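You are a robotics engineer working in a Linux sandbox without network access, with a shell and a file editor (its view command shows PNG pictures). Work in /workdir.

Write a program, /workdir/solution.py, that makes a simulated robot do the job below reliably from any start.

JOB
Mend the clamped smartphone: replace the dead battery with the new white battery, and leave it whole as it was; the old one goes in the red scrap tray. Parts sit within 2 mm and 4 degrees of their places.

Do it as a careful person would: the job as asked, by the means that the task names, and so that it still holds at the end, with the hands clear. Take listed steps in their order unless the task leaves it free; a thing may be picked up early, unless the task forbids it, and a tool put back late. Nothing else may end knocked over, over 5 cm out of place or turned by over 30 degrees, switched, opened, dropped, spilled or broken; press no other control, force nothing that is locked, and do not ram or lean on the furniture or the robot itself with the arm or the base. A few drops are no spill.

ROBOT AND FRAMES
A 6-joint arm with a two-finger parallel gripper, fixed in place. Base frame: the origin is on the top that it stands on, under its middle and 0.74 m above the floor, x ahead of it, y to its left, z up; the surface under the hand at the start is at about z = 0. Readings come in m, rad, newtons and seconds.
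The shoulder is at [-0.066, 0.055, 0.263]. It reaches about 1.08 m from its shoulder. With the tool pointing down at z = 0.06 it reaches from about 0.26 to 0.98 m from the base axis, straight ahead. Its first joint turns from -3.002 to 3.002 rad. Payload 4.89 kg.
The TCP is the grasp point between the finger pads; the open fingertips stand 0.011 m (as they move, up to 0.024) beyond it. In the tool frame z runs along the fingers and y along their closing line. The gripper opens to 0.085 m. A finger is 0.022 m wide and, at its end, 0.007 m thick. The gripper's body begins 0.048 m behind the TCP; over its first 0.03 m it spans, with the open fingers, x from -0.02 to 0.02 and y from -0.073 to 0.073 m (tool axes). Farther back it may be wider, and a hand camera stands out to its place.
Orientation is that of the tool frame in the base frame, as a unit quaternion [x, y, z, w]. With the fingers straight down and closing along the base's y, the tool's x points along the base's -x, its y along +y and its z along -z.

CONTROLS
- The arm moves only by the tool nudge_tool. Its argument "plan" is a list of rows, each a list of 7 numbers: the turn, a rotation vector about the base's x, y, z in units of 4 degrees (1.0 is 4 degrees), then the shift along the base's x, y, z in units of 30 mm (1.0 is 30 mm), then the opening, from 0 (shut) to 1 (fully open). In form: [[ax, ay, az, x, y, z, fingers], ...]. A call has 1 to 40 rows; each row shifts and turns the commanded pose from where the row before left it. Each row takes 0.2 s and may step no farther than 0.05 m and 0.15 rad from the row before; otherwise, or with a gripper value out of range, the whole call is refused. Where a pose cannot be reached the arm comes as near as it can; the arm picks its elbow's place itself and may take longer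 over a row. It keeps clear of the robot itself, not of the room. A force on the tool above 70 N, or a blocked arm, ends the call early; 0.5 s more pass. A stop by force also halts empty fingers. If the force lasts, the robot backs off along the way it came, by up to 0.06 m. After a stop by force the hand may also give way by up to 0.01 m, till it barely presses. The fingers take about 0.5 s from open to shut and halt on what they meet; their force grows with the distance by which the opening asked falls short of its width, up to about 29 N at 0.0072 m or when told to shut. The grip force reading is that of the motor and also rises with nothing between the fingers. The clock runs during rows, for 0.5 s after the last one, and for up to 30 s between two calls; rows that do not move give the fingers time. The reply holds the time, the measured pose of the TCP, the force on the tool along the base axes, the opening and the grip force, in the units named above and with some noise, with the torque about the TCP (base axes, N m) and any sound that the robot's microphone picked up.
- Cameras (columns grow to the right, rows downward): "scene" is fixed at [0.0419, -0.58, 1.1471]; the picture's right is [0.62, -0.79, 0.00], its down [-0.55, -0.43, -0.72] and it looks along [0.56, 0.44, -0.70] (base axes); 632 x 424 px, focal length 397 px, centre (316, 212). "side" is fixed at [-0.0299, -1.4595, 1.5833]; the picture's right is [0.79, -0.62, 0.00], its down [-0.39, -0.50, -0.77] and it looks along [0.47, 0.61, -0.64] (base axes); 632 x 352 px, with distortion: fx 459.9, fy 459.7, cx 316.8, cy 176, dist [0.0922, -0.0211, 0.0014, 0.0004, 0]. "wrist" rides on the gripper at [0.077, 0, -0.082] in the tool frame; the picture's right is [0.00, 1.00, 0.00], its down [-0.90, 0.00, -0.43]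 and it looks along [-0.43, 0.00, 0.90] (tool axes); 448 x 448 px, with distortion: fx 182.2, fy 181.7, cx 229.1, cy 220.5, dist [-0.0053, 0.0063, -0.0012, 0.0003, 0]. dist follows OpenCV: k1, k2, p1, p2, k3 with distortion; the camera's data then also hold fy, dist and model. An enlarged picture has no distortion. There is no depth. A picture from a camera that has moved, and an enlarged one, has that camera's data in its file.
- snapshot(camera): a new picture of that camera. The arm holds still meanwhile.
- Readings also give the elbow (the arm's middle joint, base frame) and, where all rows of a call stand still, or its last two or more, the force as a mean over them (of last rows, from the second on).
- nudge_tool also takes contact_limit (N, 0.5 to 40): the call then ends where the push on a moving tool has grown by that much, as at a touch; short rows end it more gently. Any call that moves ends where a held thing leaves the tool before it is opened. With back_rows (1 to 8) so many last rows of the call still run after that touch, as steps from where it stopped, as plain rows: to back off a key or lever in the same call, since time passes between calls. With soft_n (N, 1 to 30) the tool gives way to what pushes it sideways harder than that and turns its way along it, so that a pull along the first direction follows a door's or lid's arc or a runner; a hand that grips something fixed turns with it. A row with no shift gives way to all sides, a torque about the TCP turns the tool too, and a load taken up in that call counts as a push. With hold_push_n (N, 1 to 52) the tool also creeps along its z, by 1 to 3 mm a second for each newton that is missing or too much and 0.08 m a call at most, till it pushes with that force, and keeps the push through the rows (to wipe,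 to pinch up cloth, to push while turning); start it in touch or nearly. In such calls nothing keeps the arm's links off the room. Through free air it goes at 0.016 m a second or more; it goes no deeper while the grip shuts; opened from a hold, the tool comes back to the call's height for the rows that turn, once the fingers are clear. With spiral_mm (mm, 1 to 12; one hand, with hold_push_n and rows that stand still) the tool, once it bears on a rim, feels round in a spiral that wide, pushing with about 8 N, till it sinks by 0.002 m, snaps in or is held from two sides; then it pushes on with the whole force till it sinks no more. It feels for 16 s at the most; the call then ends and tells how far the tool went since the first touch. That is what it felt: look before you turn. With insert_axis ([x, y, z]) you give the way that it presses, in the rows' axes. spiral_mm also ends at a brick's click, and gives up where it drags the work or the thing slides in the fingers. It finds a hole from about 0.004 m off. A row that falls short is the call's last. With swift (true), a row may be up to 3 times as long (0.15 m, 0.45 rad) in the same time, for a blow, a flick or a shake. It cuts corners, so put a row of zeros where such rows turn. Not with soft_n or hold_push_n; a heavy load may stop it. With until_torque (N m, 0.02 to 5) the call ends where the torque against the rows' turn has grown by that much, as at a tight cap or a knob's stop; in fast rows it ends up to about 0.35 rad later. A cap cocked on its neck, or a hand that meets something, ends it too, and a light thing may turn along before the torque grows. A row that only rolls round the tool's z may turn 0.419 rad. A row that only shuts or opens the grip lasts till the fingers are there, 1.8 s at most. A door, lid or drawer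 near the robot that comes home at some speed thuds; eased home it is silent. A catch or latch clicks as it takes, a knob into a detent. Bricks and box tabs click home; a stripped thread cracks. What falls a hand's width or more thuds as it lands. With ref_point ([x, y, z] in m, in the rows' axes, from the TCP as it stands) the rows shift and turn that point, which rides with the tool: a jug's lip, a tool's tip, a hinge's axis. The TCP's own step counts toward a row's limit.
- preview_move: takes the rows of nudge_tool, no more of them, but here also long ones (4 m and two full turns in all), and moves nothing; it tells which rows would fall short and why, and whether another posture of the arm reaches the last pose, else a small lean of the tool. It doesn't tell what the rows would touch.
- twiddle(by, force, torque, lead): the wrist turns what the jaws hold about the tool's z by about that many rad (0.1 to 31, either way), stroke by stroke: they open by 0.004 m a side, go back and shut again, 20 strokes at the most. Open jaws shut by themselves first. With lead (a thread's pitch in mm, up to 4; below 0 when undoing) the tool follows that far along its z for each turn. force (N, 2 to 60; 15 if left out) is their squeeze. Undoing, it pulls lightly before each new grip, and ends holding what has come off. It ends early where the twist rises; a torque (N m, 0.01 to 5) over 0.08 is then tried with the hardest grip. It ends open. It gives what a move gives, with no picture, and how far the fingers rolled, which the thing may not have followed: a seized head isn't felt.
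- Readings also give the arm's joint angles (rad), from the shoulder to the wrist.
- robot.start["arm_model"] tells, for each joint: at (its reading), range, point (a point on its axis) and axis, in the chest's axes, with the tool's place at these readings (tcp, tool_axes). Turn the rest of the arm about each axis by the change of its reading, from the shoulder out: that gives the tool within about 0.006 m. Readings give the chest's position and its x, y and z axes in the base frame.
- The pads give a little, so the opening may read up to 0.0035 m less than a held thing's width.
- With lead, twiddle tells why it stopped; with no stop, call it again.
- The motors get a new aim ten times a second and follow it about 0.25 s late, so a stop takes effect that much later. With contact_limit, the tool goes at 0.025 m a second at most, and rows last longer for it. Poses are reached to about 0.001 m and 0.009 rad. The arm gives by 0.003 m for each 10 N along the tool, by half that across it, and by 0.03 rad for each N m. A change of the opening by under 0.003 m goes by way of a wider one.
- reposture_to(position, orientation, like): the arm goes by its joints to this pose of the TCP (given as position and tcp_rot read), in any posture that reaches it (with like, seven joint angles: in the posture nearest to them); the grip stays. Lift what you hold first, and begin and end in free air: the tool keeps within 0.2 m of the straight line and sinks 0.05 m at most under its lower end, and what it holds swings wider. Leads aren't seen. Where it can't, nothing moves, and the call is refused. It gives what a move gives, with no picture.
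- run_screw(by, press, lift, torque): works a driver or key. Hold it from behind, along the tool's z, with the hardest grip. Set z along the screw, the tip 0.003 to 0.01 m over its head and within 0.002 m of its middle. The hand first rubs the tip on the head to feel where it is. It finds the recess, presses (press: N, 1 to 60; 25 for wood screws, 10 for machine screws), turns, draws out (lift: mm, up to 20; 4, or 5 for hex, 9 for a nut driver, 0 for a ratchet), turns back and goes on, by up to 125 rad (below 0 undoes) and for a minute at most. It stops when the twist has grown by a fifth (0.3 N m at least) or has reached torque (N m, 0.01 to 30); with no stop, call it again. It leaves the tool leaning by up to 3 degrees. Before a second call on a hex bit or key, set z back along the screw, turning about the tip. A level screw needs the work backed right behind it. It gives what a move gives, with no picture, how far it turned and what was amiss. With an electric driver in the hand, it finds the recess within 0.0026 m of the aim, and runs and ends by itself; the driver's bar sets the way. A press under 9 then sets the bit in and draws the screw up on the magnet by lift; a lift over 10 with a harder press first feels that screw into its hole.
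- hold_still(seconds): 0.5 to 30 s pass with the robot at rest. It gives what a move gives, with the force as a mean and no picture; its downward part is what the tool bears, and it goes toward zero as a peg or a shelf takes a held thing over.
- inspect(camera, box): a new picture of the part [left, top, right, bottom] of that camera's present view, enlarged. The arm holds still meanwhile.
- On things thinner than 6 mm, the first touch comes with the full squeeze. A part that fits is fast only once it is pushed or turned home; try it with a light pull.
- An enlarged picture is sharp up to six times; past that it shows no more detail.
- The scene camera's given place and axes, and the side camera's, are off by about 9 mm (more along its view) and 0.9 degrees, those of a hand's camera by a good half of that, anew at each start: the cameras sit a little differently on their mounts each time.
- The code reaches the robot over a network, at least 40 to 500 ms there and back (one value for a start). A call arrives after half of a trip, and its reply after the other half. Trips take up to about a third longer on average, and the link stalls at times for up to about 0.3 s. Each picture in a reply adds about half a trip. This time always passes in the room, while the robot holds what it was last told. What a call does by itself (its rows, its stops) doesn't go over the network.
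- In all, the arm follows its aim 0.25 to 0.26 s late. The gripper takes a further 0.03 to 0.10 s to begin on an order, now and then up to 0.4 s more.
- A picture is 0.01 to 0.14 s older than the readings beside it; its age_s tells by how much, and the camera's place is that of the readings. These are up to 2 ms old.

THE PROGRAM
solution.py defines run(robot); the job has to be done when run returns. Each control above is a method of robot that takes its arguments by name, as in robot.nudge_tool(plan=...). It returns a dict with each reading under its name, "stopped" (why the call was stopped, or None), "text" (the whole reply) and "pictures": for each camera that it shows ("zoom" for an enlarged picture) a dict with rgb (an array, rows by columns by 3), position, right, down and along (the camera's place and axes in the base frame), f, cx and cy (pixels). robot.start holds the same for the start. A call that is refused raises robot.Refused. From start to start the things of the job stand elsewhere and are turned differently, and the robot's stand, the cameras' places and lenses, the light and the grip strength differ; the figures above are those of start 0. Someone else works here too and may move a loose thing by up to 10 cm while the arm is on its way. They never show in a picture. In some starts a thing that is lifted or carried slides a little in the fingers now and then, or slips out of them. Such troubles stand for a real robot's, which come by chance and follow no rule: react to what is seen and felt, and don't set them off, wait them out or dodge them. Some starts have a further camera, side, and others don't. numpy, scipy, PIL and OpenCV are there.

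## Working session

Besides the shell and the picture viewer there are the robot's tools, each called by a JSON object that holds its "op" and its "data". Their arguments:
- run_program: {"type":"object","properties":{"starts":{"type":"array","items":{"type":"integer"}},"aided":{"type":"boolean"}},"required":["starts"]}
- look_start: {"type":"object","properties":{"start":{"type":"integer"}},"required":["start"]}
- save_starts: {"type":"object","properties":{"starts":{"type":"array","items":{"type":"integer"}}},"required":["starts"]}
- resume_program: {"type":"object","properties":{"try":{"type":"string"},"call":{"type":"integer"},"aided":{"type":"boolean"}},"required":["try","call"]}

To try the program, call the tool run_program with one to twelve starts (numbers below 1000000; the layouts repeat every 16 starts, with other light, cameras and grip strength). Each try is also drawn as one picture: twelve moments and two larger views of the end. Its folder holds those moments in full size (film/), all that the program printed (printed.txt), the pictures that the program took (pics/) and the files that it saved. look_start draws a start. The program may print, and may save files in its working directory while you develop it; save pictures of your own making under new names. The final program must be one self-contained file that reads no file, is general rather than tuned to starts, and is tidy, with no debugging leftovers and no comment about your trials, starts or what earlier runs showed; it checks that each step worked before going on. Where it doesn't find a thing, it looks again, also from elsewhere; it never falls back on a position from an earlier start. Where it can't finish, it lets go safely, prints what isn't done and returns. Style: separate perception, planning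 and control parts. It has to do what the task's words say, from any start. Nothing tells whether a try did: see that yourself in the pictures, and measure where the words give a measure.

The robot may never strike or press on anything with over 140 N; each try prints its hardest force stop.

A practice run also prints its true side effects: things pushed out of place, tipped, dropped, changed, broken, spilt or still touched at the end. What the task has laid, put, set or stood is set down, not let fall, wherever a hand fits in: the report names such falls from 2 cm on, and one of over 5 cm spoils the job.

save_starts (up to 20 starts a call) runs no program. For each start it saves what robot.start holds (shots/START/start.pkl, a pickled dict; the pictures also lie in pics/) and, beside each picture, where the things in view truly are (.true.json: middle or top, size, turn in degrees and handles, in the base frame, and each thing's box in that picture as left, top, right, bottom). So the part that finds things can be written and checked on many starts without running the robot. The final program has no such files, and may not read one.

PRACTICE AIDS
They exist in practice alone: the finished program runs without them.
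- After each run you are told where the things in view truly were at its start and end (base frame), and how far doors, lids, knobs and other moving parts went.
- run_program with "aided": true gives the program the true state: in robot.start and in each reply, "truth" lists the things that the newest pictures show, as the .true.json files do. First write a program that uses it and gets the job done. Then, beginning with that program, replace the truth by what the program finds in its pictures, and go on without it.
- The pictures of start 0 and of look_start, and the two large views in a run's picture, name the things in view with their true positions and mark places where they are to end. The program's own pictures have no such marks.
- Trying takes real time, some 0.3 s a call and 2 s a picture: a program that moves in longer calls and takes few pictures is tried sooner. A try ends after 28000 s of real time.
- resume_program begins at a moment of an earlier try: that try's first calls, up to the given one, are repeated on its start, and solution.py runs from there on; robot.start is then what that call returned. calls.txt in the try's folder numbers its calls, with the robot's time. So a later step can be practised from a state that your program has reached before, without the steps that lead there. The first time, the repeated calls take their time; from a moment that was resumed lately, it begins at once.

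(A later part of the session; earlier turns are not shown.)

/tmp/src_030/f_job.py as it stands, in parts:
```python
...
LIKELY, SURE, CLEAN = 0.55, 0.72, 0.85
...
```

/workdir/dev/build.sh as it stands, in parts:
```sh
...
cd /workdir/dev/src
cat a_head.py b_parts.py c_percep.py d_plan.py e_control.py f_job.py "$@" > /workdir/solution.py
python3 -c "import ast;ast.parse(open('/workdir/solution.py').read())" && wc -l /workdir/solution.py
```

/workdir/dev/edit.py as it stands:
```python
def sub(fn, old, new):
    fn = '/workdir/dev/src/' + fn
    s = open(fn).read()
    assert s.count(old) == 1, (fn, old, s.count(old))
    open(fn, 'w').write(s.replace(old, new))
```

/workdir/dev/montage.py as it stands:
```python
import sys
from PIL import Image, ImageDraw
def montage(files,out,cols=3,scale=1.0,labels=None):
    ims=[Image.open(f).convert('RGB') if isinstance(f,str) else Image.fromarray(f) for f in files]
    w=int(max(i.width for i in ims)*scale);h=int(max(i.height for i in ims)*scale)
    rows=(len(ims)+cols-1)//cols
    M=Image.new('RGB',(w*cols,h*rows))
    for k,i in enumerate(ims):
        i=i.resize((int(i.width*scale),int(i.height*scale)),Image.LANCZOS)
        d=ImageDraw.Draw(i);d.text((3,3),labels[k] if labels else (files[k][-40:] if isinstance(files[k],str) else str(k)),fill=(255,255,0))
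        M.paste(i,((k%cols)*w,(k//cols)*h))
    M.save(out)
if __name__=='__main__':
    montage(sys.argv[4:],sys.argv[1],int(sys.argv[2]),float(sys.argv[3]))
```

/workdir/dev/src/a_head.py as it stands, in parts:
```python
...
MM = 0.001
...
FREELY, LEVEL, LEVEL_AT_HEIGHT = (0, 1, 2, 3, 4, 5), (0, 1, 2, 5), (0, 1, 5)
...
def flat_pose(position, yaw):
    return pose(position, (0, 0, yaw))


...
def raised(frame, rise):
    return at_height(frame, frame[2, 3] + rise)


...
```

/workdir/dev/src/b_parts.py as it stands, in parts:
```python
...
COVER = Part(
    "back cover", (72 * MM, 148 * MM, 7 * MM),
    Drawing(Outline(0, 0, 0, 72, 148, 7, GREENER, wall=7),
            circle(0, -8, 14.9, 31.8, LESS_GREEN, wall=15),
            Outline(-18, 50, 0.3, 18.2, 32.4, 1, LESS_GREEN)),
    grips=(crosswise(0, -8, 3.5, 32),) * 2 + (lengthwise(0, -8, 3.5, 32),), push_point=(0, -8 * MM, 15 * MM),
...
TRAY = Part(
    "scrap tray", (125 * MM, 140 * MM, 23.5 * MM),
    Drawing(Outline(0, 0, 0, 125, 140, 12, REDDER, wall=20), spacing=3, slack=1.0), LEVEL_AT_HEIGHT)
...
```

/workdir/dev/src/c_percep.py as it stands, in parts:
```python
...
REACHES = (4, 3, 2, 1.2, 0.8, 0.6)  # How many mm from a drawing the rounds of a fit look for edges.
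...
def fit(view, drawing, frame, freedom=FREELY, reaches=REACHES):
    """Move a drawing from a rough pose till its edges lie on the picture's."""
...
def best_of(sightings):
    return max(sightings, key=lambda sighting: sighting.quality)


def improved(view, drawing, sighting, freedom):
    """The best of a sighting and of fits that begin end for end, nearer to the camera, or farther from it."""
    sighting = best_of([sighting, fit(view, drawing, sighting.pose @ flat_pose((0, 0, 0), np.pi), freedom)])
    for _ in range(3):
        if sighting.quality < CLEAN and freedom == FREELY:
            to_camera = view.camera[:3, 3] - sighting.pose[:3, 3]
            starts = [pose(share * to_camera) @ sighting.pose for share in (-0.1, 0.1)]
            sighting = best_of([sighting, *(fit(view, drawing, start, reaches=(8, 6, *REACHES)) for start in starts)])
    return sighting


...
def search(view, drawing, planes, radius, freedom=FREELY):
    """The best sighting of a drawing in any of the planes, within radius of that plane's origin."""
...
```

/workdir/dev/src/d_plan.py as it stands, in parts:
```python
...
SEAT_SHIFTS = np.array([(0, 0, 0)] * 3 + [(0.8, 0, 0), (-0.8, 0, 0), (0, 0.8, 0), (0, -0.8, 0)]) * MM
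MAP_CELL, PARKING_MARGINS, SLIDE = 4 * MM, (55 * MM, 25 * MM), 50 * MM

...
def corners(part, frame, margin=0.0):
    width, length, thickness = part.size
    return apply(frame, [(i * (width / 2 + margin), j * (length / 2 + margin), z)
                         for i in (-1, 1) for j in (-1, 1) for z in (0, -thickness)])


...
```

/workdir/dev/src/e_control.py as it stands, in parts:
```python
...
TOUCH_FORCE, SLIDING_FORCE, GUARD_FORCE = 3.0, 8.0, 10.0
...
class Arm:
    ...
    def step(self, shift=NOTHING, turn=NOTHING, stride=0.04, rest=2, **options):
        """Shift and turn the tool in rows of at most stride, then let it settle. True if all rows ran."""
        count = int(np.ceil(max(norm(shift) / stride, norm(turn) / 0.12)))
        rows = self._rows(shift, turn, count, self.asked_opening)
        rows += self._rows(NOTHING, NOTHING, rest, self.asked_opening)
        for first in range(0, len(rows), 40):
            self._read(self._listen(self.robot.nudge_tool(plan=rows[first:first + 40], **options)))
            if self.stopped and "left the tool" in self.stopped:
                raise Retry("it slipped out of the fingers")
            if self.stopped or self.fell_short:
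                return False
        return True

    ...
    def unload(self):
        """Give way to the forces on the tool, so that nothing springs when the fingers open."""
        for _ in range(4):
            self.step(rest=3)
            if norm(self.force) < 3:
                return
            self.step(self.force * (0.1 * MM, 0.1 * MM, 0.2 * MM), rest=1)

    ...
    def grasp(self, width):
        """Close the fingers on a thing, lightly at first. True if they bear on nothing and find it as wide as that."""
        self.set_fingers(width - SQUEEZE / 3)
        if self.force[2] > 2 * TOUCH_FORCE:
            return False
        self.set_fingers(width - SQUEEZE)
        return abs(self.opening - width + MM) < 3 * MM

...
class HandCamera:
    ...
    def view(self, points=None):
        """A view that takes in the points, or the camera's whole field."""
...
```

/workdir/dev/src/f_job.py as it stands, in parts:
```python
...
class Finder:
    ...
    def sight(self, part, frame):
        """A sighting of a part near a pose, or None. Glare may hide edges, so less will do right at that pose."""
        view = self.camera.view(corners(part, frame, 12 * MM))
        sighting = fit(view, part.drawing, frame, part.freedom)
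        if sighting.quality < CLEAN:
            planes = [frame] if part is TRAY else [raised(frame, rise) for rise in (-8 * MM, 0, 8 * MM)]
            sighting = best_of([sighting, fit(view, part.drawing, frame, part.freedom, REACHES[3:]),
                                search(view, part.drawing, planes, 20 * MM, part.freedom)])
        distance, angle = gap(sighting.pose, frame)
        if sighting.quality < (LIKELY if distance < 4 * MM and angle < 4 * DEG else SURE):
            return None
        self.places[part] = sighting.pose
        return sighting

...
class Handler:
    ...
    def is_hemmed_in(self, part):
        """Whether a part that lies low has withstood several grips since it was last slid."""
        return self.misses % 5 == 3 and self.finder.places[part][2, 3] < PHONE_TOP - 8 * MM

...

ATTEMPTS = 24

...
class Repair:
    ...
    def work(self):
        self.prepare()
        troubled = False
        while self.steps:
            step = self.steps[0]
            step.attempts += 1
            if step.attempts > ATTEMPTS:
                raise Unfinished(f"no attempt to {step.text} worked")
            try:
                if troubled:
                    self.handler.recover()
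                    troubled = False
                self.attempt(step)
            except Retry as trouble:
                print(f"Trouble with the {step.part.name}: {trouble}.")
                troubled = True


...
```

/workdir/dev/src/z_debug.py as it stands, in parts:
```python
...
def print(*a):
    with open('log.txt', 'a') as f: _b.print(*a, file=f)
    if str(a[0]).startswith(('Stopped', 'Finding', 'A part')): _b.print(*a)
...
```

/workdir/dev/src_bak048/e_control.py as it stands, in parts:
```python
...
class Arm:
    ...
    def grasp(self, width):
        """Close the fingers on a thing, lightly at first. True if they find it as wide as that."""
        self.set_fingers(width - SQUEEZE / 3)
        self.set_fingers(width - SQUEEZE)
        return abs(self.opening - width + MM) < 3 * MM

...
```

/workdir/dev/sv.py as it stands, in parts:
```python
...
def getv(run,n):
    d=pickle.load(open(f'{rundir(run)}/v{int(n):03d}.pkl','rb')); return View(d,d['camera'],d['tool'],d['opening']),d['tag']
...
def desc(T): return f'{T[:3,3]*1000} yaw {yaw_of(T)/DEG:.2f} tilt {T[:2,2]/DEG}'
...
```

{"op": "run_program", "data": {"starts": [256,257,258,259,260,261,262,263,264,265,266,267], "aided": true}}

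```text
start 256: the program ran to its end; ended at 786 s after 524 calls; force stops 0; side effects: none; picture: runs/055_start256/film.png
truly, at the start (base frame, m): white battery middle [0.556, 0.326, 0.017], turned -16.0 degrees; camera cover plate middle [0.403, 0.328, 0.032], turned 0.0 degrees; green back cover middle [0.403, 0.28, 0.036], turned 0.0 degrees; red scrap tray top [0.729, 0.222, 0.003], turned -32.0 degrees; battery rest middle [0.554, 0.32, 0.007], turned -16.0 degrees; red scrap tray middle [0.729, 0.222, 0.012], turned -32.0 degrees; leaflet middle [0.303, 0.515, 0.133], turned 8.0 degrees
truly, at the end (base frame, m): white battery middle [0.403, 0.275, 0.028], turned 0.0 degrees; camera cover plate middle [0.403, 0.328, 0.032], turned 0.0 degrees; green back cover middle [0.403, 0.28, 0.036], turned 0.0 degrees; dead battery middle [0.73, 0.222, 0.007], turned -32.0 degrees; red scrap tray top [0.729, 0.222, 0.003], turned -32.0 degrees; battery rest middle [0.555, 0.321, 0.007], turned -16.0 degrees; red scrap tray middle [0.729, 0.222, 0.012], turned -32.0 degrees; leaflet middle [0.303, 0.515, 0.133], turned 8.0 degrees

start 257: the simulator could not run this start; take another

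start 258: the program ran to its end; ended at 1039 s after 650 calls; force stops 0; side effects: none; picture: runs/055_start258/film.png
truly, at the start (base frame, m): white battery middle [0.525, 0.295, 0.017], turned -3.0 degrees; camera cover plate middle [0.354, 0.328, 0.032], turned 0.0 degrees; green back cover middle [0.354, 0.28, 0.036], turned 0.0 degrees; red scrap tray top [0.673, 0.334, 0.003], turned 12.0 degrees; leaflet middle [0.258, 0.53, 0.133], turned -7.0 degrees; battery rest middle [0.524, 0.289, 0.007], turned -3.0 degrees
truly, at the end (base frame, m): white battery middle [0.354, 0.275, 0.028], turned 0.0 degrees; camera cover plate middle [0.354, 0.328, 0.032], turned 0.0 degrees; green back cover middle [0.354, 0.28, 0.036], turned 0.0 degrees; dead battery middle [0.673, 0.331, 0.007], turned 12.0 degrees; red scrap tray top [0.671, 0.333, 0.003], turned 12.0 degrees; battery rest middle [0.524, 0.289, 0.007], turned -3.0 degrees; red scrap tray middle [0.671, 0.333, 0.012], turned 12.0 degrees; leaflet middle [0.258, 0.53, 0.133], turned -7.0 degrees

start 259: the program ran to its end; ended at 664 s after 557 calls; force stops 0; side effects: none; picture: runs/055_start259/film.png
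truly, at the start (base frame, m): white battery middle [0.476, 0.334, 0.017], turned -4.0 degrees; camera cover plate middle [0.354, 0.328, 0.032], turned 0.0 degrees; green back cover middle [0.354, 0.28, 0.036], turned 0.0 degrees; red scrap tray top [0.625, 0.219, 0.003], turned 2.0 degrees; red scrap tray middle [0.625, 0.219, 0.012], turned 2.0 degrees; battery rest middle [0.476, 0.328, 0.007], turned -4.0 degrees
truly, at the end (base frame, m): white battery middle [0.354, 0.275, 0.028], turned 0.0 degrees; camera cover plate middle [0.354, 0.328, 0.032], turned 0.0 degrees; green back cover middle [0.354, 0.28, 0.036], turned 0.0 degrees; dead battery middle [0.627, 0.219, 0.007], turned 1.0 degrees; red scrap tray top [0.627, 0.219, 0.003], turned 2.0 degrees; battery rest middle [0.476, 0.329, 0.007], turned -3.0 degrees; red scrap tray middle [0.627, 0.219, 0.012], turned 2.0 degrees; leaflet middle [0.428, 0.526, 0.133], turned -3.0 degrees

start 260: the program ran to its end; ended at 579 s after 475 calls; force stops 0; side effects: none; picture: runs/055_start260/film.png
truly, at the start (base frame, m): white battery middle [0.468, 0.296, 0.017], turned 13.0 degrees; camera cover plate middle [0.304, 0.328, 0.032], turned 0.0 degrees; green back cover middle [0.304, 0.28, 0.036], turned 0.0 degrees; red scrap tray top [0.62, 0.227, 0.003], turned 15.0 degrees; leaflet middle [0.239, 0.519, 0.133], turned 11.0 degrees; battery rest middle [0.469, 0.29, 0.007], turned 13.0 degrees
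truly, at the end (base frame, m): white battery middle [0.304, 0.275, 0.028], turned 0.0 degrees; camera cover plate middle [0.304, 0.328, 0.032], turned 0.0 degrees; green back cover middle [0.304, 0.28, 0.036], turned 0.0 degrees; dead battery middle [0.62, 0.227, 0.007], turned 15.0 degrees; red scrap tray top [0.62, 0.227, 0.003], turned 15.0 degrees; battery rest middle [0.469, 0.29, 0.007], turned 13.0 degrees; red scrap tray middle [0.62, 0.227, 0.012], turned 15.0 degrees; leaflet middle [0.239, 0.519, 0.133], turned 11.0 degrees

start 261: the program ran to its end; ended at 114 s after 110 calls; force stops 0; side effects: none; picture: runs/055_start261/film.png
truly, at the start (base frame, m): white battery middle [0.198, -0.42, 0.017], turned -75.0 degrees; camera cover plate middle [0.228, -0.254, 0.032], turned -90.0 degrees; green back cover middle [0.18, -0.254, 0.036], turned -90.0 degrees; red scrap tray top [0.184, -0.56, 0.003], turned -88.0 degrees; red scrap tray middle [0.184, -0.56, 0.012], turned -88.0 degrees; battery rest middle [0.192, -0.422, 0.007], turned -75.0 degrees
truly, at the end (base frame, m): white battery middle [0.198, -0.42, 0.017], turned -75.0 degrees; camera cover plate middle [0.228, -0.254, 0.032], turned -90.0 degrees; green back cover middle [0.185, -0.439, 0.026], turned -90.0 degrees; dead battery middle [0.175, -0.254, 0.028], turned -90.0 degrees; red scrap tray top [0.184, -0.56, 0.003], turned -88.0 degrees; battery rest middle [0.192, -0.422, 0.007], turned -75.0 degrees; red scrap tray middle [0.184, -0.56, 0.012], turned -88.0 degrees; leaflet middle [0.417, -0.296, 0.133], turned -95.0 degrees
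Stopped: the back cover could not be laid down. Not done: take off the back cover; take off the camera cover plate; put the dead battery in the scrap tray; fit the new battery; fit the camera cover plate; fit the back cover; leave the dead battery in the scrap tray.

start 262: the program ran to its end; ended at 576 s after 458 calls; force stops 0; side effects: none; picture: runs/055_start262/film.png
truly, at the start (base frame, m): white battery middle [0.45, 0.186, 0.017], turned 0.0 degrees; camera cover plate middle [0.304, 0.228, 0.032], turned 0.0 degrees; green back cover middle [0.304, 0.18, 0.036], turned 0.0 degrees; red scrap tray top [0.632, 0.19, 0.003], turned 12.0 degrees; battery rest middle [0.45, 0.18, 0.007], turned 0.0 degrees; red scrap tray middle [0.632, 0.19, 0.012], turned 12.0 degrees
truly, at the end (base frame, m): white battery middle [0.304, 0.175, 0.028], turned 0.0 degrees; camera cover plate middle [0.304, 0.228, 0.032], turned 0.0 degrees; green back cover middle [0.304, 0.18, 0.036], turned 0.0 degrees; dead battery middle [0.63, 0.189, 0.007], turned 12.0 degrees; red scrap tray top [0.632, 0.19, 0.003], turned 12.0 degrees; battery rest middle [0.45, 0.18, 0.007], turned 0.0 degrees; red scrap tray middle [0.632, 0.19, 0.012], turned 12.0 degrees; leaflet middle [0.242, 0.416, 0.133], turned 7.0 degrees

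start 263: the simulator could not run this start; take another

start 264: the program ran to its end; ended at 594 s after 485 calls; force stops 0; side effects: none; picture: runs/055_start264/film.png
truly, at the start (base frame, m): white battery middle [0.278, -0.358, 0.017], turned -64.0 degrees; camera cover plate middle [0.328, -0.204, 0.032], turned -90.0 degrees; green back cover middle [0.28, -0.204, 0.036], turned -90.0 degrees; red scrap tray top [0.239, -0.523, 0.003], turned -79.0 degrees; red scrap tray middle [0.239, -0.523, 0.012], turned -79.0 degrees; battery rest middle [0.272, -0.361, 0.007], turned -64.0 degrees; leaflet middle [0.486, -0.295, 0.133], turned -93.0 degrees
truly, at the end (base frame, m): white battery middle [0.275, -0.204, 0.028], turned -90.0 degrees; camera cover plate middle [0.328, -0.204, 0.032], turned -90.0 degrees; green back cover middle [0.28, -0.204, 0.036], turned -90.0 degrees; dead battery middle [0.239, -0.524, 0.007], turned -80.0 degrees; red scrap tray top [0.239, -0.523, 0.003], turned -79.0 degrees; battery rest middle [0.271, -0.362, 0.007], turned -64.0 degrees; leaflet middle [0.486, -0.295, 0.133], turned -93.0 degrees; red scrap tray middle [0.239, -0.523, 0.012], turned -79.0 degrees

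start 265: the program ran to its end; ended at 980 s after 750 calls; force stops 0; side effects: none; picture: runs/055_start265/film.png
truly, at the start (base frame, m): white battery middle [0.403, 0.305, 0.017], turned -32.0 degrees; camera cover plate middle [0.254, 0.328, 0.032], turned 0.0 degrees; green back cover middle [0.254, 0.28, 0.036], turned 0.0 degrees; red scrap tray top [0.591, 0.336, 0.003], turned -26.0 degrees; battery rest middle [0.4, 0.299, 0.007], turned -32.0 degrees; red scrap tray middle [0.591, 0.336, 0.012], turned -26.0 degrees
truly, at the end (base frame, m): white battery middle [0.254, 0.275, 0.028], turned 0.0 degrees; camera cover plate middle [0.254, 0.328, 0.032], turned 0.0 degrees; green back cover middle [0.254, 0.28, 0.036], turned 0.0 degrees; dead battery middle [0.592, 0.335, 0.007], turned -26.0 degrees; red scrap tray top [0.591, 0.336, 0.003], turned -26.0 degrees; battery rest middle [0.408, 0.271, 0.007], turned -27.0 degrees; red scrap tray middle [0.591, 0.336, 0.012], turned -26.0 degrees; leaflet middle [0.181, 0.533, 0.133], turned 12.0 degrees

start 266: the program ran to its end; ended at 579 s after 499 calls; force stops 0; side effects: none; picture: runs/055_start266/film.png
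truly, at the start (base frame, m): white battery middle [0.438, 0.265, 0.017], turned -32.0 degrees; camera cover plate middle [0.303, 0.328, 0.032], turned 0.0 degrees; green back cover middle [0.303, 0.28, 0.036], turned 0.0 degrees; red scrap tray top [0.627, 0.327, 0.003], turned -30.0 degrees; red scrap tray middle [0.627, 0.327, 0.012], turned -30.0 degrees; battery rest middle [0.435, 0.26, 0.007], turned -32.0 degrees
truly, at the end (base frame, m): white battery middle [0.303, 0.275, 0.028], turned 0.0 degrees; camera cover plate middle [0.303, 0.328, 0.032], turned 0.0 degrees; green back cover middle [0.303, 0.28, 0.036], turned 0.0 degrees; dead battery middle [0.627, 0.327, 0.007], turned -30.0 degrees; red scrap tray top [0.627, 0.327, 0.003], turned -30.0 degrees; battery rest middle [0.435, 0.26, 0.007], turned -32.0 degrees; red scrap tray middle [0.627, 0.327, 0.012], turned -30.0 degrees; leaflet middle [0.263, 0.508, 0.133], turned 10.0 degrees

start 267: the program ran to its end; ended at 687 s after 560 calls; force stops 0; side effects: none; picture: runs/055_start267/film.png
truly, at the start (base frame, m): white battery middle [0.556, 0.263, 0.017], turned -7.0 degrees; camera cover plate middle [0.404, 0.278, 0.032], turned 0.0 degrees; green back cover middle [0.404, 0.23, 0.036], turned 0.0 degrees; red scrap tray top [0.723, 0.231, 0.003], turned -7.0 degrees; leaflet middle [0.459, 0.497, 0.133], turned -4.0 degrees; amber tape roll middle [-0.016, 0.525, 0.01], turned 0.0 degrees
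truly, at the end (base frame, m): white battery middle [0.404, 0.225, 0.028], turned 0.0 degrees; camera cover plate middle [0.404, 0.278, 0.032], turned 0.0 degrees; green back cover middle [0.404, 0.23, 0.036], turned 0.0 degrees; dead battery middle [0.723, 0.233, 0.007], turned -7.0 degrees; red scrap tray top [0.723, 0.231, 0.003], turned -7.0 degrees; battery rest middle [0.556, 0.257, 0.007], turned -7.0 degrees; red scrap tray middle [0.723, 0.231, 0.012], turned -7.0 degrees; leaflet middle [0.459, 0.497, 0.133], turned -4.0 degrees
```

```bash
cd /workdir; for f in runs/055_start*/; do echo "== $f"; grep -E "^Trouble|^Stopped|come loose|way out|passed its" $f/log.txt 2>/dev/null | sed 's/Trouble with the //; s/the fingers //' | cut -c1-75 | uniq -c; done; grep -v "unreachable" runs/055_start261/log.txt | tail -32 | cut -c1-170
```

```text
== runs/055_start256/
      1 back cover: FORCED DROP at [ 105. -115.].
      1 dead battery: FORCED DROP at [ 88. -25.].
      2 dead battery: did not close on it.
      1 dead battery: it is no longer where it was.
      1 new battery: FORCED DROP at [39.  4.].
== runs/055_start258/
      1 camera cover plate: FORCED DROP at [-131.   63.].
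      1 dead battery: FORCED DROP at [43. -3.].
      1 dead battery: it slipped out of the fingers.
      1 new battery: it slipped out of the fingers.
      1 new battery: FORCED DROP at [41. -8.].
      1 back cover: FORCED DROP at [ 35. -49.].
== runs/055_start259/
      1 dead battery: FORCED DROP at [223. -56.].
      1 dead battery: it slipped out of the fingers.
      1 dead battery: did not close on it.
      1 new battery: FORCED DROP at [22. -1.].
      1 new battery: did not close on it.
      1 new battery: a move was stopped (stopped in row 14: the force on the tool c
      1 new battery: it is no longer where it was.
      1 camera cover plate: it slipped out of the fingers.
      1 back cover: FORCED DROP at [ 74. -71.].
== runs/055_start260/
      1 camera cover plate: FORCED DROP at [ 57. -27.].
      1 dead battery: FORCED DROP at [ 97. -26.].
      1 new battery: it slipped out of the fingers.
      1 new battery: FORCED DROP at [68. -3.].
      1 camera cover plate: FORCED DROP at [ 85. -48.].
== runs/055_start261/
      1 back cover: FORCED DROP at [230.  -0.].
      1 Stopped: the back cover could not be laid down. Not done: take off the back
== runs/055_start262/
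      1 dead battery: FORCED DROP at [118.  -4.].
      1 new battery: FORCED DROP at [20. -7.].
      1 camera cover plate: it slipped out of the fingers.
== runs/055_start264/
      1 dead battery: FORCED DROP at [148. -28.].
      1 dead battery: did not close on it.
      1 dead battery: met something on the way down.
      1 new battery: FORCED DROP at [100.  -9.].
      1 camera cover plate: it slipped out of the fingers.
== runs/055_start265/
      1 dead battery: FORCED DROP at [159.  19.].
      1 dead battery: it slipped out of the fingers.
      1 dead battery: met something on the way down.
      1 dead battery: did not close on it.
      1     way out [  1.15 -49.99   0.  ]
      1 dead battery: did not close on it.
      3 dead battery: met something on the way down.
      1     way out [-4.43 49.8   0.  ]
      2 dead battery: met something on the way down.
      1 new battery: FORCED DROP at [55. -8.].
      1 new battery: it slipped out of the fingers.
      1 new battery: did not close on it.
      1 back cover: it is no longer where it was.
== runs/055_start266/
      1 dead battery: FORCED DROP at [171.  16.].
      1 new battery: FORCED DROP at [ 22. -14.].
      1 new battery: it slipped out of the fingers.
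      1 camera cover plate: FORCED DROP at [-9. 27.].
      1 back cover: FORCED DROP at [ 75. -56.].
== runs/055_start267/
      1 camera cover plate: it slipped out of the fingers.
      1 dead battery: FORCED DROP at [138.  -9.].
      1 dead battery: it slipped out of the fingers.
      1 dead battery: did not close on it.
      1 new battery: FORCED DROP at [ -9. -15.].
      1 back cover: FORCED DROP at [ -1. -10.].
    fingers 43 -> 42.9 ff 0.1 F [ 0.12 -0.02 -0.14] z 75.4
  locate back cover t=55.5 call=57 cpu=2
    search v13 back cover n3 r0.02: q 0.22 [242.41  10.17  66.01] yaw 88.20 tilt [ 3.14 -4.17]
    sight back cover: NONE
    search v14 back cover n4 r0.14: q 0.90 [184.99   4.46  22.43] yaw -0.24 tilt [ 5.79 -0.17]
    sight back cover: v15 q 0.93 [184.58   4.42  22.44] yaw -0.18 tilt [ 5.19 -0.04] TRUE [0.185, -0.439, 0.026] -90.0 tilt 6
  pick back cover t=62.8 call=66 cpu=4
    grip [ 0.  -8.   3.5] -90 misses 0
    spots [array([444.,  -2.]), array([504.,  -2.])]
    search v16 back cover n3 r0.02: q 0.84 [184.46   4.75  22.47] yaw -0.24 tilt [5.53 0.09]
    sight back cover: v17 q 0.84 [184.46   4.75  22.47] yaw -0.24 tilt [5.53 0.09] TRUE [0.185, -0.439, 0.026] -90.0 tilt 6
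    feel short 0.0 lateral [-0.02 -0.12] F [0.05 0.19 0.08]
    fingers 29 -> 30.6 ff 5.6 F [0.33 0.02 0.32] z 49.3
    fingers 22 -> 30.6 ff 34.6 F [0.06 0.04 0.51] z 49.4
    search v18 back cover n3 r0.02: q 0.81 [184.85   4.67  51.99] yaw -179.99 tilt [ 5.94 -0.21]
    sight back cover: v19 q 0.81 [184.85   4.67  51.99] yaw -179.99 tilt [ 5.94 -0.21] TRUE [0.185, -0.439, 0.056] -90.0 tilt 6
    held [ 0.93 16.09  0.39] [ 0.36  0.19 89.73] ff 34.7
  park  t=90.7 call=89 cpu=7
    search v20 back cover n3 r0.02: q 0.82 [184.86   4.76  52.01] yaw -179.98 tilt [ 6.01 -0.09]
    sight back cover: v21 q 0.82 [184.86   4.76  52.01] yaw -179.98 tilt [ 6.01 -0.09] TRUE [0.185, -0.439, 0.056] -90.0 tilt 6
    held [ 0.98 16.24  0.35] [ 0.32  0.34 89.72] ff 34.7
    search v22 back cover n3 r0.02: q 0.81 [184.77   4.68  52.  ] yaw 179.98 tilt [ 5.95 -0.17]
    sight back cover: v23 q 0.81 [184.77   4.68  52.  ] yaw 179.98 tilt [ 5.95 -0.17] TRUE [0.185, -0.439, 0.056] -90.0 tilt 6
    held [ 0.85 16.12  0.39] [ 0.34  0.23 89.76] ff 34.7
    search v24 back cover n3 r0.02: q 0.81 [184.84   4.75  52.01] yaw -179.99 tilt [ 5.98 -0.1 ]
    sight back cover: v25 q 0.81 [184.84   4.75  52.01] yaw -179.99 tilt [ 5.98 -0.1 ] TRUE [0.185, -0.439, 0.056] -90.0 tilt 6
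    held [ 0.94 16.22  0.36] [ 0.31  0.31 89.74] ff 34.7
Stopped: the back cover could not be laid down. Not done: take off the back cover; take off the camera cover plate; put the dead battery in the scrap tray; fit the new ba
  withdraw  t=90.7 call=104 cpu=11
      [105.3] [187.04  -3.82  49.5 ] yaw -90.27 tilt [ 5.34 -0.01] F [0.  0.3 1. ] T [0.01, -0.02, 0.02] o 0.0306  stopped in row 33: the force on the tool changed by as 
    feel short 22.3 lateral [ 1.82 -0.27] F [0.  0.3 1. ]
    fingers 41 -> 40.6 ff 0.0 F [ 0.12 -0.15  0.04] z 49.4
```

```bash
cd /workdir/dev; cat > e14.py <<'EOF'
from sv import *
for n in (17, 19, 21):
    v, tag = getv('55_261', n)
    T = tag[1] if n == 17 else tag[1] @ flat_pose((0,0,0), np.pi)
    for R in (REACHES, REACHES[3:]):
        s = fit(v, COVER.drawing, T, reaches=R); print(n, round(s.quality, 2), desc(s.pose), s.matches.expected)
EOF
python3 e14.py; python3 sv.py 55_261 17 19
```

```text
17 0.84 [ 185.08 -438.31   22.47] yaw -90.21 tilt [ 0.09 -5.54] 224
17 0.84 [ 185.08 -438.31   22.47] yaw -90.22 tilt [ 0.09 -5.53] 224
19 0.8 [ 185.24 -438.41   52.04] yaw -90.00 tilt [ 0.08 -5.69] 191
19 0.8 [ 185.24 -438.41   52.03] yaw -90.01 tilt [ 0.08 -5.68] 191
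21 0.8 [ 185.26 -438.45   52.04] yaw -90.00 tilt [ 0.12 -5.73] 191
21 0.8 [ 185.26 -438.44   52.04] yaw -90.00 tilt [ 0.11 -5.72] 191
```

View /tmp/m.png

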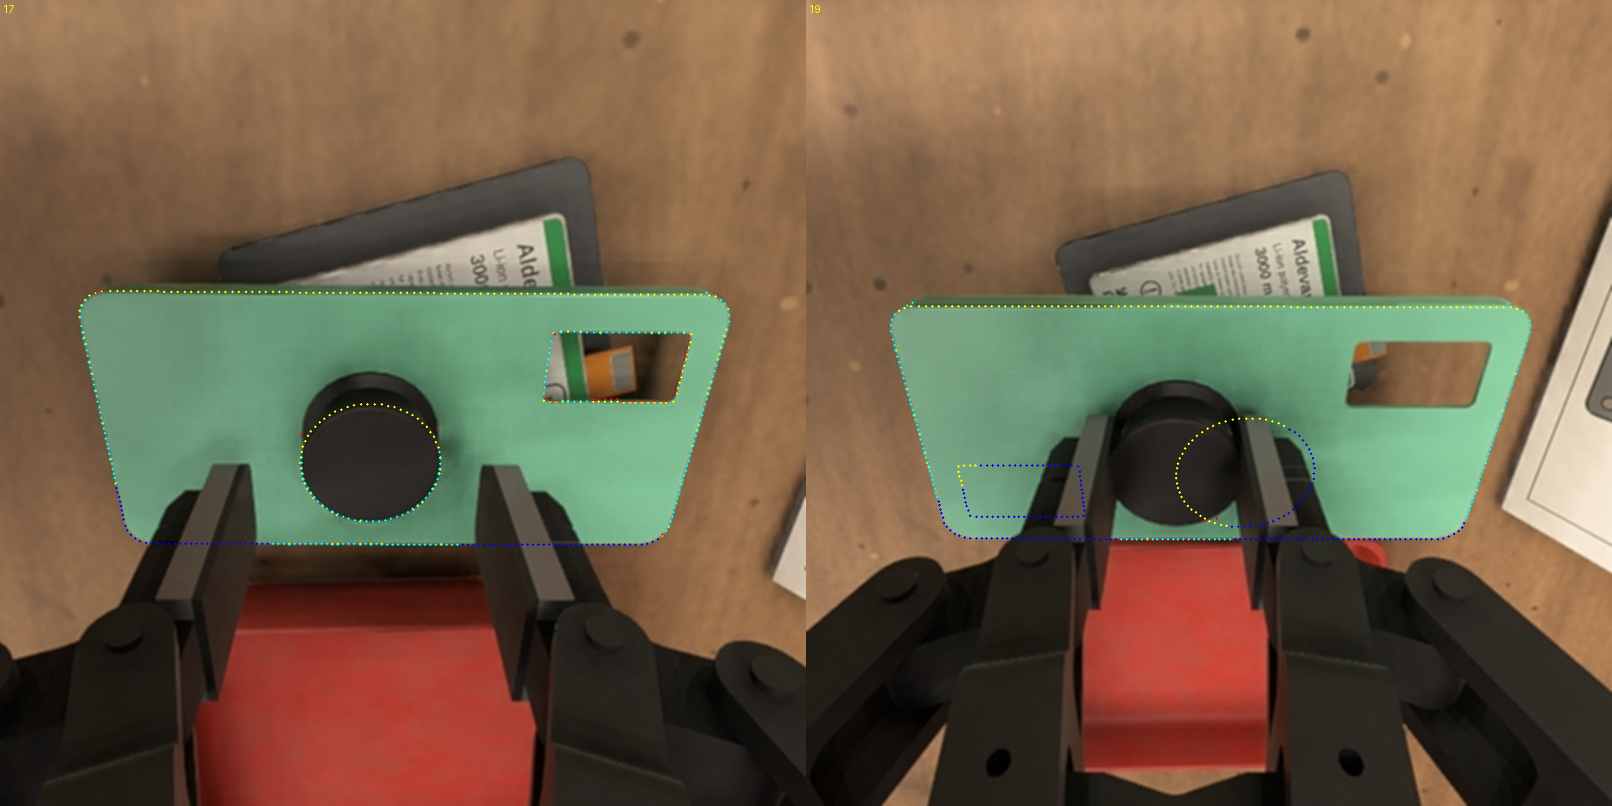

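```bash
cd /workdir/dev; python3 - <<'EOF'
from edit import sub
sub('c_percep.py', '''    sighting = best_of([sighting, fit(view, drawing, sighting.pose @ flat_pose((0, 0, 0), np.pi), freedom)])
''', '''    end_for_end = fit(view, drawing, sighting.pose @ flat_pose((0, 0, 0), np.pi), freedom)
    sighting = max(sighting, end_for_end, key=lambda candidate: candidate.quality * candidate.matches.expected)
''')
EOF
cd ..; awk '/dead battery: FORCED/{f=1} /Done: put the dead/{f=0} f' runs/055_start265/log.txt | grep -E "sight dead|way out|Trouble|grip|feel|fingers [0-9]|held" | sed 's/sight dead battery: //; s/TRUE.*//' | cut -c1-130 | head -80
```

```text
Trouble with the dead battery: FORCED DROP at [159.  19.].
    fingers 67 -> 67.8 ff 0.1 F [ 0.01  0.15 -0.13] z 63.3
    NONE
    v31 q 0.98 [92.15 22.57 16.35] yaw -24.17 tilt [-22.01  10.17] 
    grip [-3.  0. -4.] -90 misses 0
    v32 q 0.98 [92.93 22.64 16.19] yaw -24.04 tilt [-22.09   9.92] 
    feel short 0.5 lateral [-0.53  0.95] F [-0.03  0.09  0.13]
      [199.2] [89.41 25.14 26.6 ] yaw -113.93 tilt [-13.53   5.76] F [-1.25 -0.48  3.87] T [0.0, 0.01, 0.04] o 0.0691  stopped in 
Trouble with the dead battery: it slipped out of the fingers.
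    fingers 74 -> 74.3 ff 0.0 F [-0.15 -0.01  0.31] z 26.7
    v35 q 0.94 [95.14 35.15  7.11] yaw -28.30 tilt [-4.15  2.45] 
    grip [ 0.  0. -4.] 0 misses 1
    v36 q 0.98 [95.04 35.1   7.36] yaw -28.43 tilt [-4.49  2.91] 
    feel short 4.5 lateral [-1.35 -0.35] F [0.2 0.4 0.5]
Trouble with the dead battery: the fingers met something on the way down.
    fingers 71 -> 71.2 ff 0.0 F [-0.21  0.37  0.09] z 27.7
    v38 q 0.92 [94.73 35.07  7.12] yaw -28.40 tilt [-4.38  2.27] 
    grip [-3.  0. -4.] -90 misses 2
    v39 q 0.98 [95.52 34.9   7.09] yaw -28.19 tilt [-4.25  2.89] 
    feel short -0.4 lateral [-0.12 -0.31] F [-0.18 -0.08  0.44]
    fingers 69 -> 70.8 ff 7.7 F [-1.74 -1.36  8.12] z 21.0
Trouble with the dead battery: the fingers did not close on it.
    fingers 76 -> 76.4 ff 0.0 F [ 0.12  0.07 -0.05] z 23.4
    v41 q 0.98 [98.58 39.35  7.28] yaw -28.69 tilt [-4.55  2.53] 
    way out [  1.15 -49.99   0.  ]
    feel short 6.3 lateral [0.27 0.25] F [0.1 0.9 1.6]
    NONE
    v45 q 0.98 [93.7  10.62  7.02] yaw -24.50 tilt [-3.99  1.97] 
    grip [10.  0. -4.] -90 misses 4
    v46 q 0.98 [94.47 10.62  6.71] yaw -24.42 tilt [-3.92  2.27] 
    feel short -0.2 lateral [ 0.01 -0.78] F [-0.06  0.23  0.05]
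    fingers 69 -> 70.4 ff 5.9 F [-1.15 -0.98  7.06] z 21.6
Trouble with the dead battery: the fingers did not close on it.
    fingers 75 -> 75.6 ff 0.1 F [-0.44 -0.36  1.24] z 22.6
    v48 q 0.98 [94.4  11.25  6.97] yaw -24.96 tilt [-4.09  2.08] 
    grip [  0. -15.  -4.] 0 misses 5
    v49 q 0.99 [94.58 11.71  7.05] yaw -24.99 tilt [-4.16  2.21] 
    feel short 10.0 lateral [-0.16  0.44] F [-1.4  0.3  2.5]
Trouble with the dead battery: the fingers met something on the way down.
    fingers 72 -> 71.6 ff 0.1 F [-0.05  0.04  0.28] z 32.8
    v51 q 0.98 [94.29 11.21  6.93] yaw -24.93 tilt [-4.09  2.12] 
    grip [-15.   0.  -4.] -90 misses 6
    v52 q 0.97 [94.91 11.28  6.79] yaw -24.87 tilt [-3.92  2.23] 
    feel short 3.3 lateral [-1.15  0.63] F [0.  0.4 0.4]
Trouble with the dead battery: the fingers met something on the way down.
    fingers 85 -> 85.1 ff 0.1 F [-0.09 -0.12  0.08] z 20.7
    v54 q 0.98 [94.34 11.3   6.97] yaw -24.93 tilt [-4.11  2.09] 
    grip [ 0. 25. -4.] 0 misses 7
    v55 q 0.98 [94.81 11.64  6.77] yaw -24.97 tilt [-4.38  2.31] 
    feel short 9.8 lateral [0.3  0.21] F [-1.1 -0.1  1.1]
Trouble with the dead battery: the fingers met something on the way down.
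    fingers 71 -> 71.6 ff 0.1 F [-0.04  0.02  0.11] z 32.0
    v57 q 0.98 [94.43 11.36  7.03] yaw -24.91 tilt [-4.07  2.09] 
    way out [-4.43 49.8   0.  ]
    feel short 6.0 lateral [-0.62 -1.53] F [-0.1  0.4  1.6]
    v60 q 0.99 [93.75 32.75  4.79] yaw -24.99 tilt [-0.02 -0.04] 
    grip [ 0.  0. -4.] 0 misses 9
    v61 q 0.99 [93.95 33.06  4.62] yaw -25.03 tilt [-0.1   0.26] 
    feel short 5.5 lateral [0.83 0.32] F [-0.5  1.7  0.5]
Trouble with the dead battery: the fingers met something on the way down.
    fingers 71 -> 71.2 ff 0.1 F [-0.49  0.54  0.55] z 26.0
    v63 q 0.99 [93.88 32.98  5.01] yaw -24.98 tilt [-0.22  0.05] 
    grip [ 0.  0. -4.] 0 misses 10
    v64 q 0.99 [94.07 33.12  4.92] yaw -25.02 tilt [-0.11  0.29] 
    feel short 4.6 lateral [-0.16  1.14] F [-0.3  0.1  1.1]
Trouble with the dead battery: the fingers met something on the way down.
    fingers 71 -> 71.0 ff 0.0 F [-0.85  0.61  1.14] z 25.8
    v66 q 0.99 [93.71 32.78  4.75] yaw -24.99 tilt [-0.21 -0.16] 
    grip [-3.  0. -4.] -90 misses 11
    v67 q 0.98 [94.66 32.66  4.24] yaw -24.85 tilt [-0.16  0.27] 
    feel short 0.0 lateral [0.02 0.68] F [ 0.11 -0.26  0.07]
    fingers 69 -> 71.6 ff 8.6 F [-0.03 -0.32  1.98] z 17.0
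    fingers 62 -> 71.6 ff 23.0 F [-0.42 -0.5   3.3 ] z 17.2
    v68 q 0.98 [96.57 33.13 48.32] yaw -24.71 tilt [1.18 2.62] 
    held [-1.77 -0.64 -0.69] [  2.13   1.45 -89.88] ff 22.8
    v69 q 0.96 [ 130.64 -165.66   46.66] yaw -0.00 tilt [-0.17 -0.1 ] 
    held [-1.82 -0.64 -0.59] [  1.98   1.58 -89.93] ff 22.5
    feel short 5.8 lateral [-0.24 -0.3 ] F [ 0.4 -0.8  0.4]
    fingers 81 -> 81.7 ff 0.0 F [ 0.11  0.11 -0.07] z 17.8
    v71 q 0.98 [ 130.9  -166.07    4.62] yaw -0.05 tilt [-0.44 -0.04] 
```

```bash
cd /workdir/dev; python3 - <<'EOF'
from edit import sub
sub('e_control.py', '''        if self.force[2] > 2 * TOUCH_FORCE:
            return False
''', '''        if self.force[2] > 1.5 * TOUCH_FORCE:
            self.unload()
''')
sub('e_control.py', '''"""Close the fingers on a thing, lightly at first. True if they bear on nothing and find it as wide as that."""''', '''"""Close the fingers on a thing, lightly at first. True if they find it as wide as that."""''')
sub('f_job.py', 'self.misses % 5 == 3 and', 'self.misses % 8 == 7 and')
sub('f_job.py', 'ATTEMPTS = 24', 'ATTEMPTS = 32')
sub('d_plan.py', '(55 * MM, 25 * MM), 50 * MM', '(55 * MM, 25 * MM), 40 * MM')
sub('f_job.py', '''        view = self.camera.view(corners(part, frame, 12 * MM))
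        sighting = fit(view, part.drawing, frame, part.freedom)
        if sighting.quality < CLEAN:
            planes = [frame] if part is TRAY else [raised(frame, rise) for rise in (-8 * MM, 0, 8 * MM)]
            sighting = best_of([sighting, fit(view, part.drawing, frame, part.freedom, REACHES[3:]),
                                search(view, part.drawing, planes, 20 * MM, part.freedom)])
''', '''        view = self.camera.view(corners(part, frame, 12 * MM))
        sighting = fit(view, part.drawing, frame, part.freedom)
        if sighting.quality < CLEAN:
            planes = [frame] if part is TRAY else [raised(frame, rise) for rise in (-8 * MM, 0, 8 * MM)]
            sighting = best_of([sighting, fit(view, part.drawing, frame, part.freedom, REACHES[3:]),
                                search(view, part.drawing, planes, 20 * MM, part.freedom)])
''')
EOF
cat > e15.py <<'EOF'
from sv import *
for run, n in (('55_261', 19), ('55_261', 21), ('51_206', 1)):
    v, tag = getv(run, n)
    s = search(v, COVER.drawing, [raised(tag[1], r * MM) for r in (-8, 0, 8)], 0.02, FREELY if n > 1 else LEVEL); print(round(s.quality, 2), desc(s.pose))
EOF
python3 e15.py; ./build.sh z_debug.py x9.py; cd ..; awk '/new battery: FORCED/{f=1} /Done: fit the new/{f=0} f' runs/055_start259/log.txt | grep -E "sight new|way out|Trouble|grip|feel|fingers [0-9]|held|stopped in" | sed 's/sight new battery: //; s/TRUE.*//' | cut -c1-150 | head -30
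```

```text
0.8 [ 185.24 -438.41   52.04] yaw -90.00 tilt [ 0.08 -5.69]
0.8 [ 185.26 -438.45   52.04] yaw -90.00 tilt [ 0.12 -5.73]
0.84 [ 173.18 -257.95   37.3 ] yaw -90.17 tilt [0. 0.]
1380 /workdir/solution.py
Trouble with the new battery: FORCED DROP at [22. -1.].
    fingers 67 -> 67.1 ff 0.1 F [-0.01  0.06 -0.06] z 62.9
    NONE
    v56 q 0.87 [70.39 16.88 10.88] yaw 6.83 tilt [ 5.28 -0.45] 
    grip [-3.  0. -4.] -90 misses 0
    v57 q 0.99 [70.47 16.94 11.6 ] yaw 6.74 tilt [4.98 0.15] 
    feel short -0.0 lateral [-0.33  0.11] F [ 0.1  -0.08  0.24]
    fingers 69 -> 70.3 ff 9.4 F [-0.91 -1.28  6.45] z 25.8
Trouble with the new battery: the fingers did not close on it.
    fingers 75 -> 75.4 ff 0.0 F [ 0.03 -0.26  0.06] z 27.7
    v58 q 0.86 [71.54 18.21 10.86] yaw 7.49 tilt [ 5.07 -0.48] 
    grip [ 0.  0. -4.] 0 misses 1
      [390.7] [75.03 16.98 43.3 ] yaw 7.36 tilt [ 5.29 -0.23] F [ 0.4 -0.8  1.1] T [-0.01, 0.06, 0.01] o 0.0665  stopped in row 14: the force on the t
Trouble with the new battery: a move was stopped (stopped in row 14: the force on the tool changed by as much as was asked; the commanded pose now lie
    fingers 72 -> 70.9 ff 0.0 F [0.08 0.13 0.1 ] z 43.3
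    v59 q 0.86 [71.72 18.34 10.78] yaw 7.50 tilt [ 5.1  -0.45] 
    grip [-3.  0. -4.] -90 misses 2
    v60 q 1.00 [71.65 18.52 11.63] yaw 7.41 tilt [4.83 0.13] 
    feel short -0.3 lateral [0.25 0.55] F [ 0.18 -0.08  0.3 ]
    fingers 69 -> 71.6 ff 11.1 F [-0.04  0.25  0.02] z 23.3
    fingers 62 -> 71.6 ff 36.2 F [-0.02  0.11  0.94] z 23.6
    v61 q 0.99 [71.79 19.72 49.19] yaw 7.22 tilt [ 5.19 -0.39] 
    held [-0.48 -0.13 -0.1 ] [ -0.05  -0.23 -89.74] ff 35.8
    v62 q 1.00 [ 207.42 -196.21   46.33] yaw 0.05 tilt [-0.13  0.77] 
    held [-0.45 -0.13 -0.08] [ -0.07  -0.19 -89.76] ff 35.0
      [435.0] [ 206.44 -197.19   16.8 ] yaw -90.06 tilt [0.23 0.23] F [0.1 0.7 0. ] T [-0.01, 0.0, 0.01] o 0.0716  stopped in row 31: the force on the
    feel short 4.1 lateral [-1.39 -0.88] F [0.1 0.7 0. ]
    fingers 81 -> 80.9 ff 0.2 F [-0.11  0.04 -0.03] z 16.8
    v63 q 0.98 [ 209.9  -197.48    4.67] yaw -0.06 tilt [-0.19 -0.17] 
    grip [ 0.  0. -4.] 0 misses 0
```

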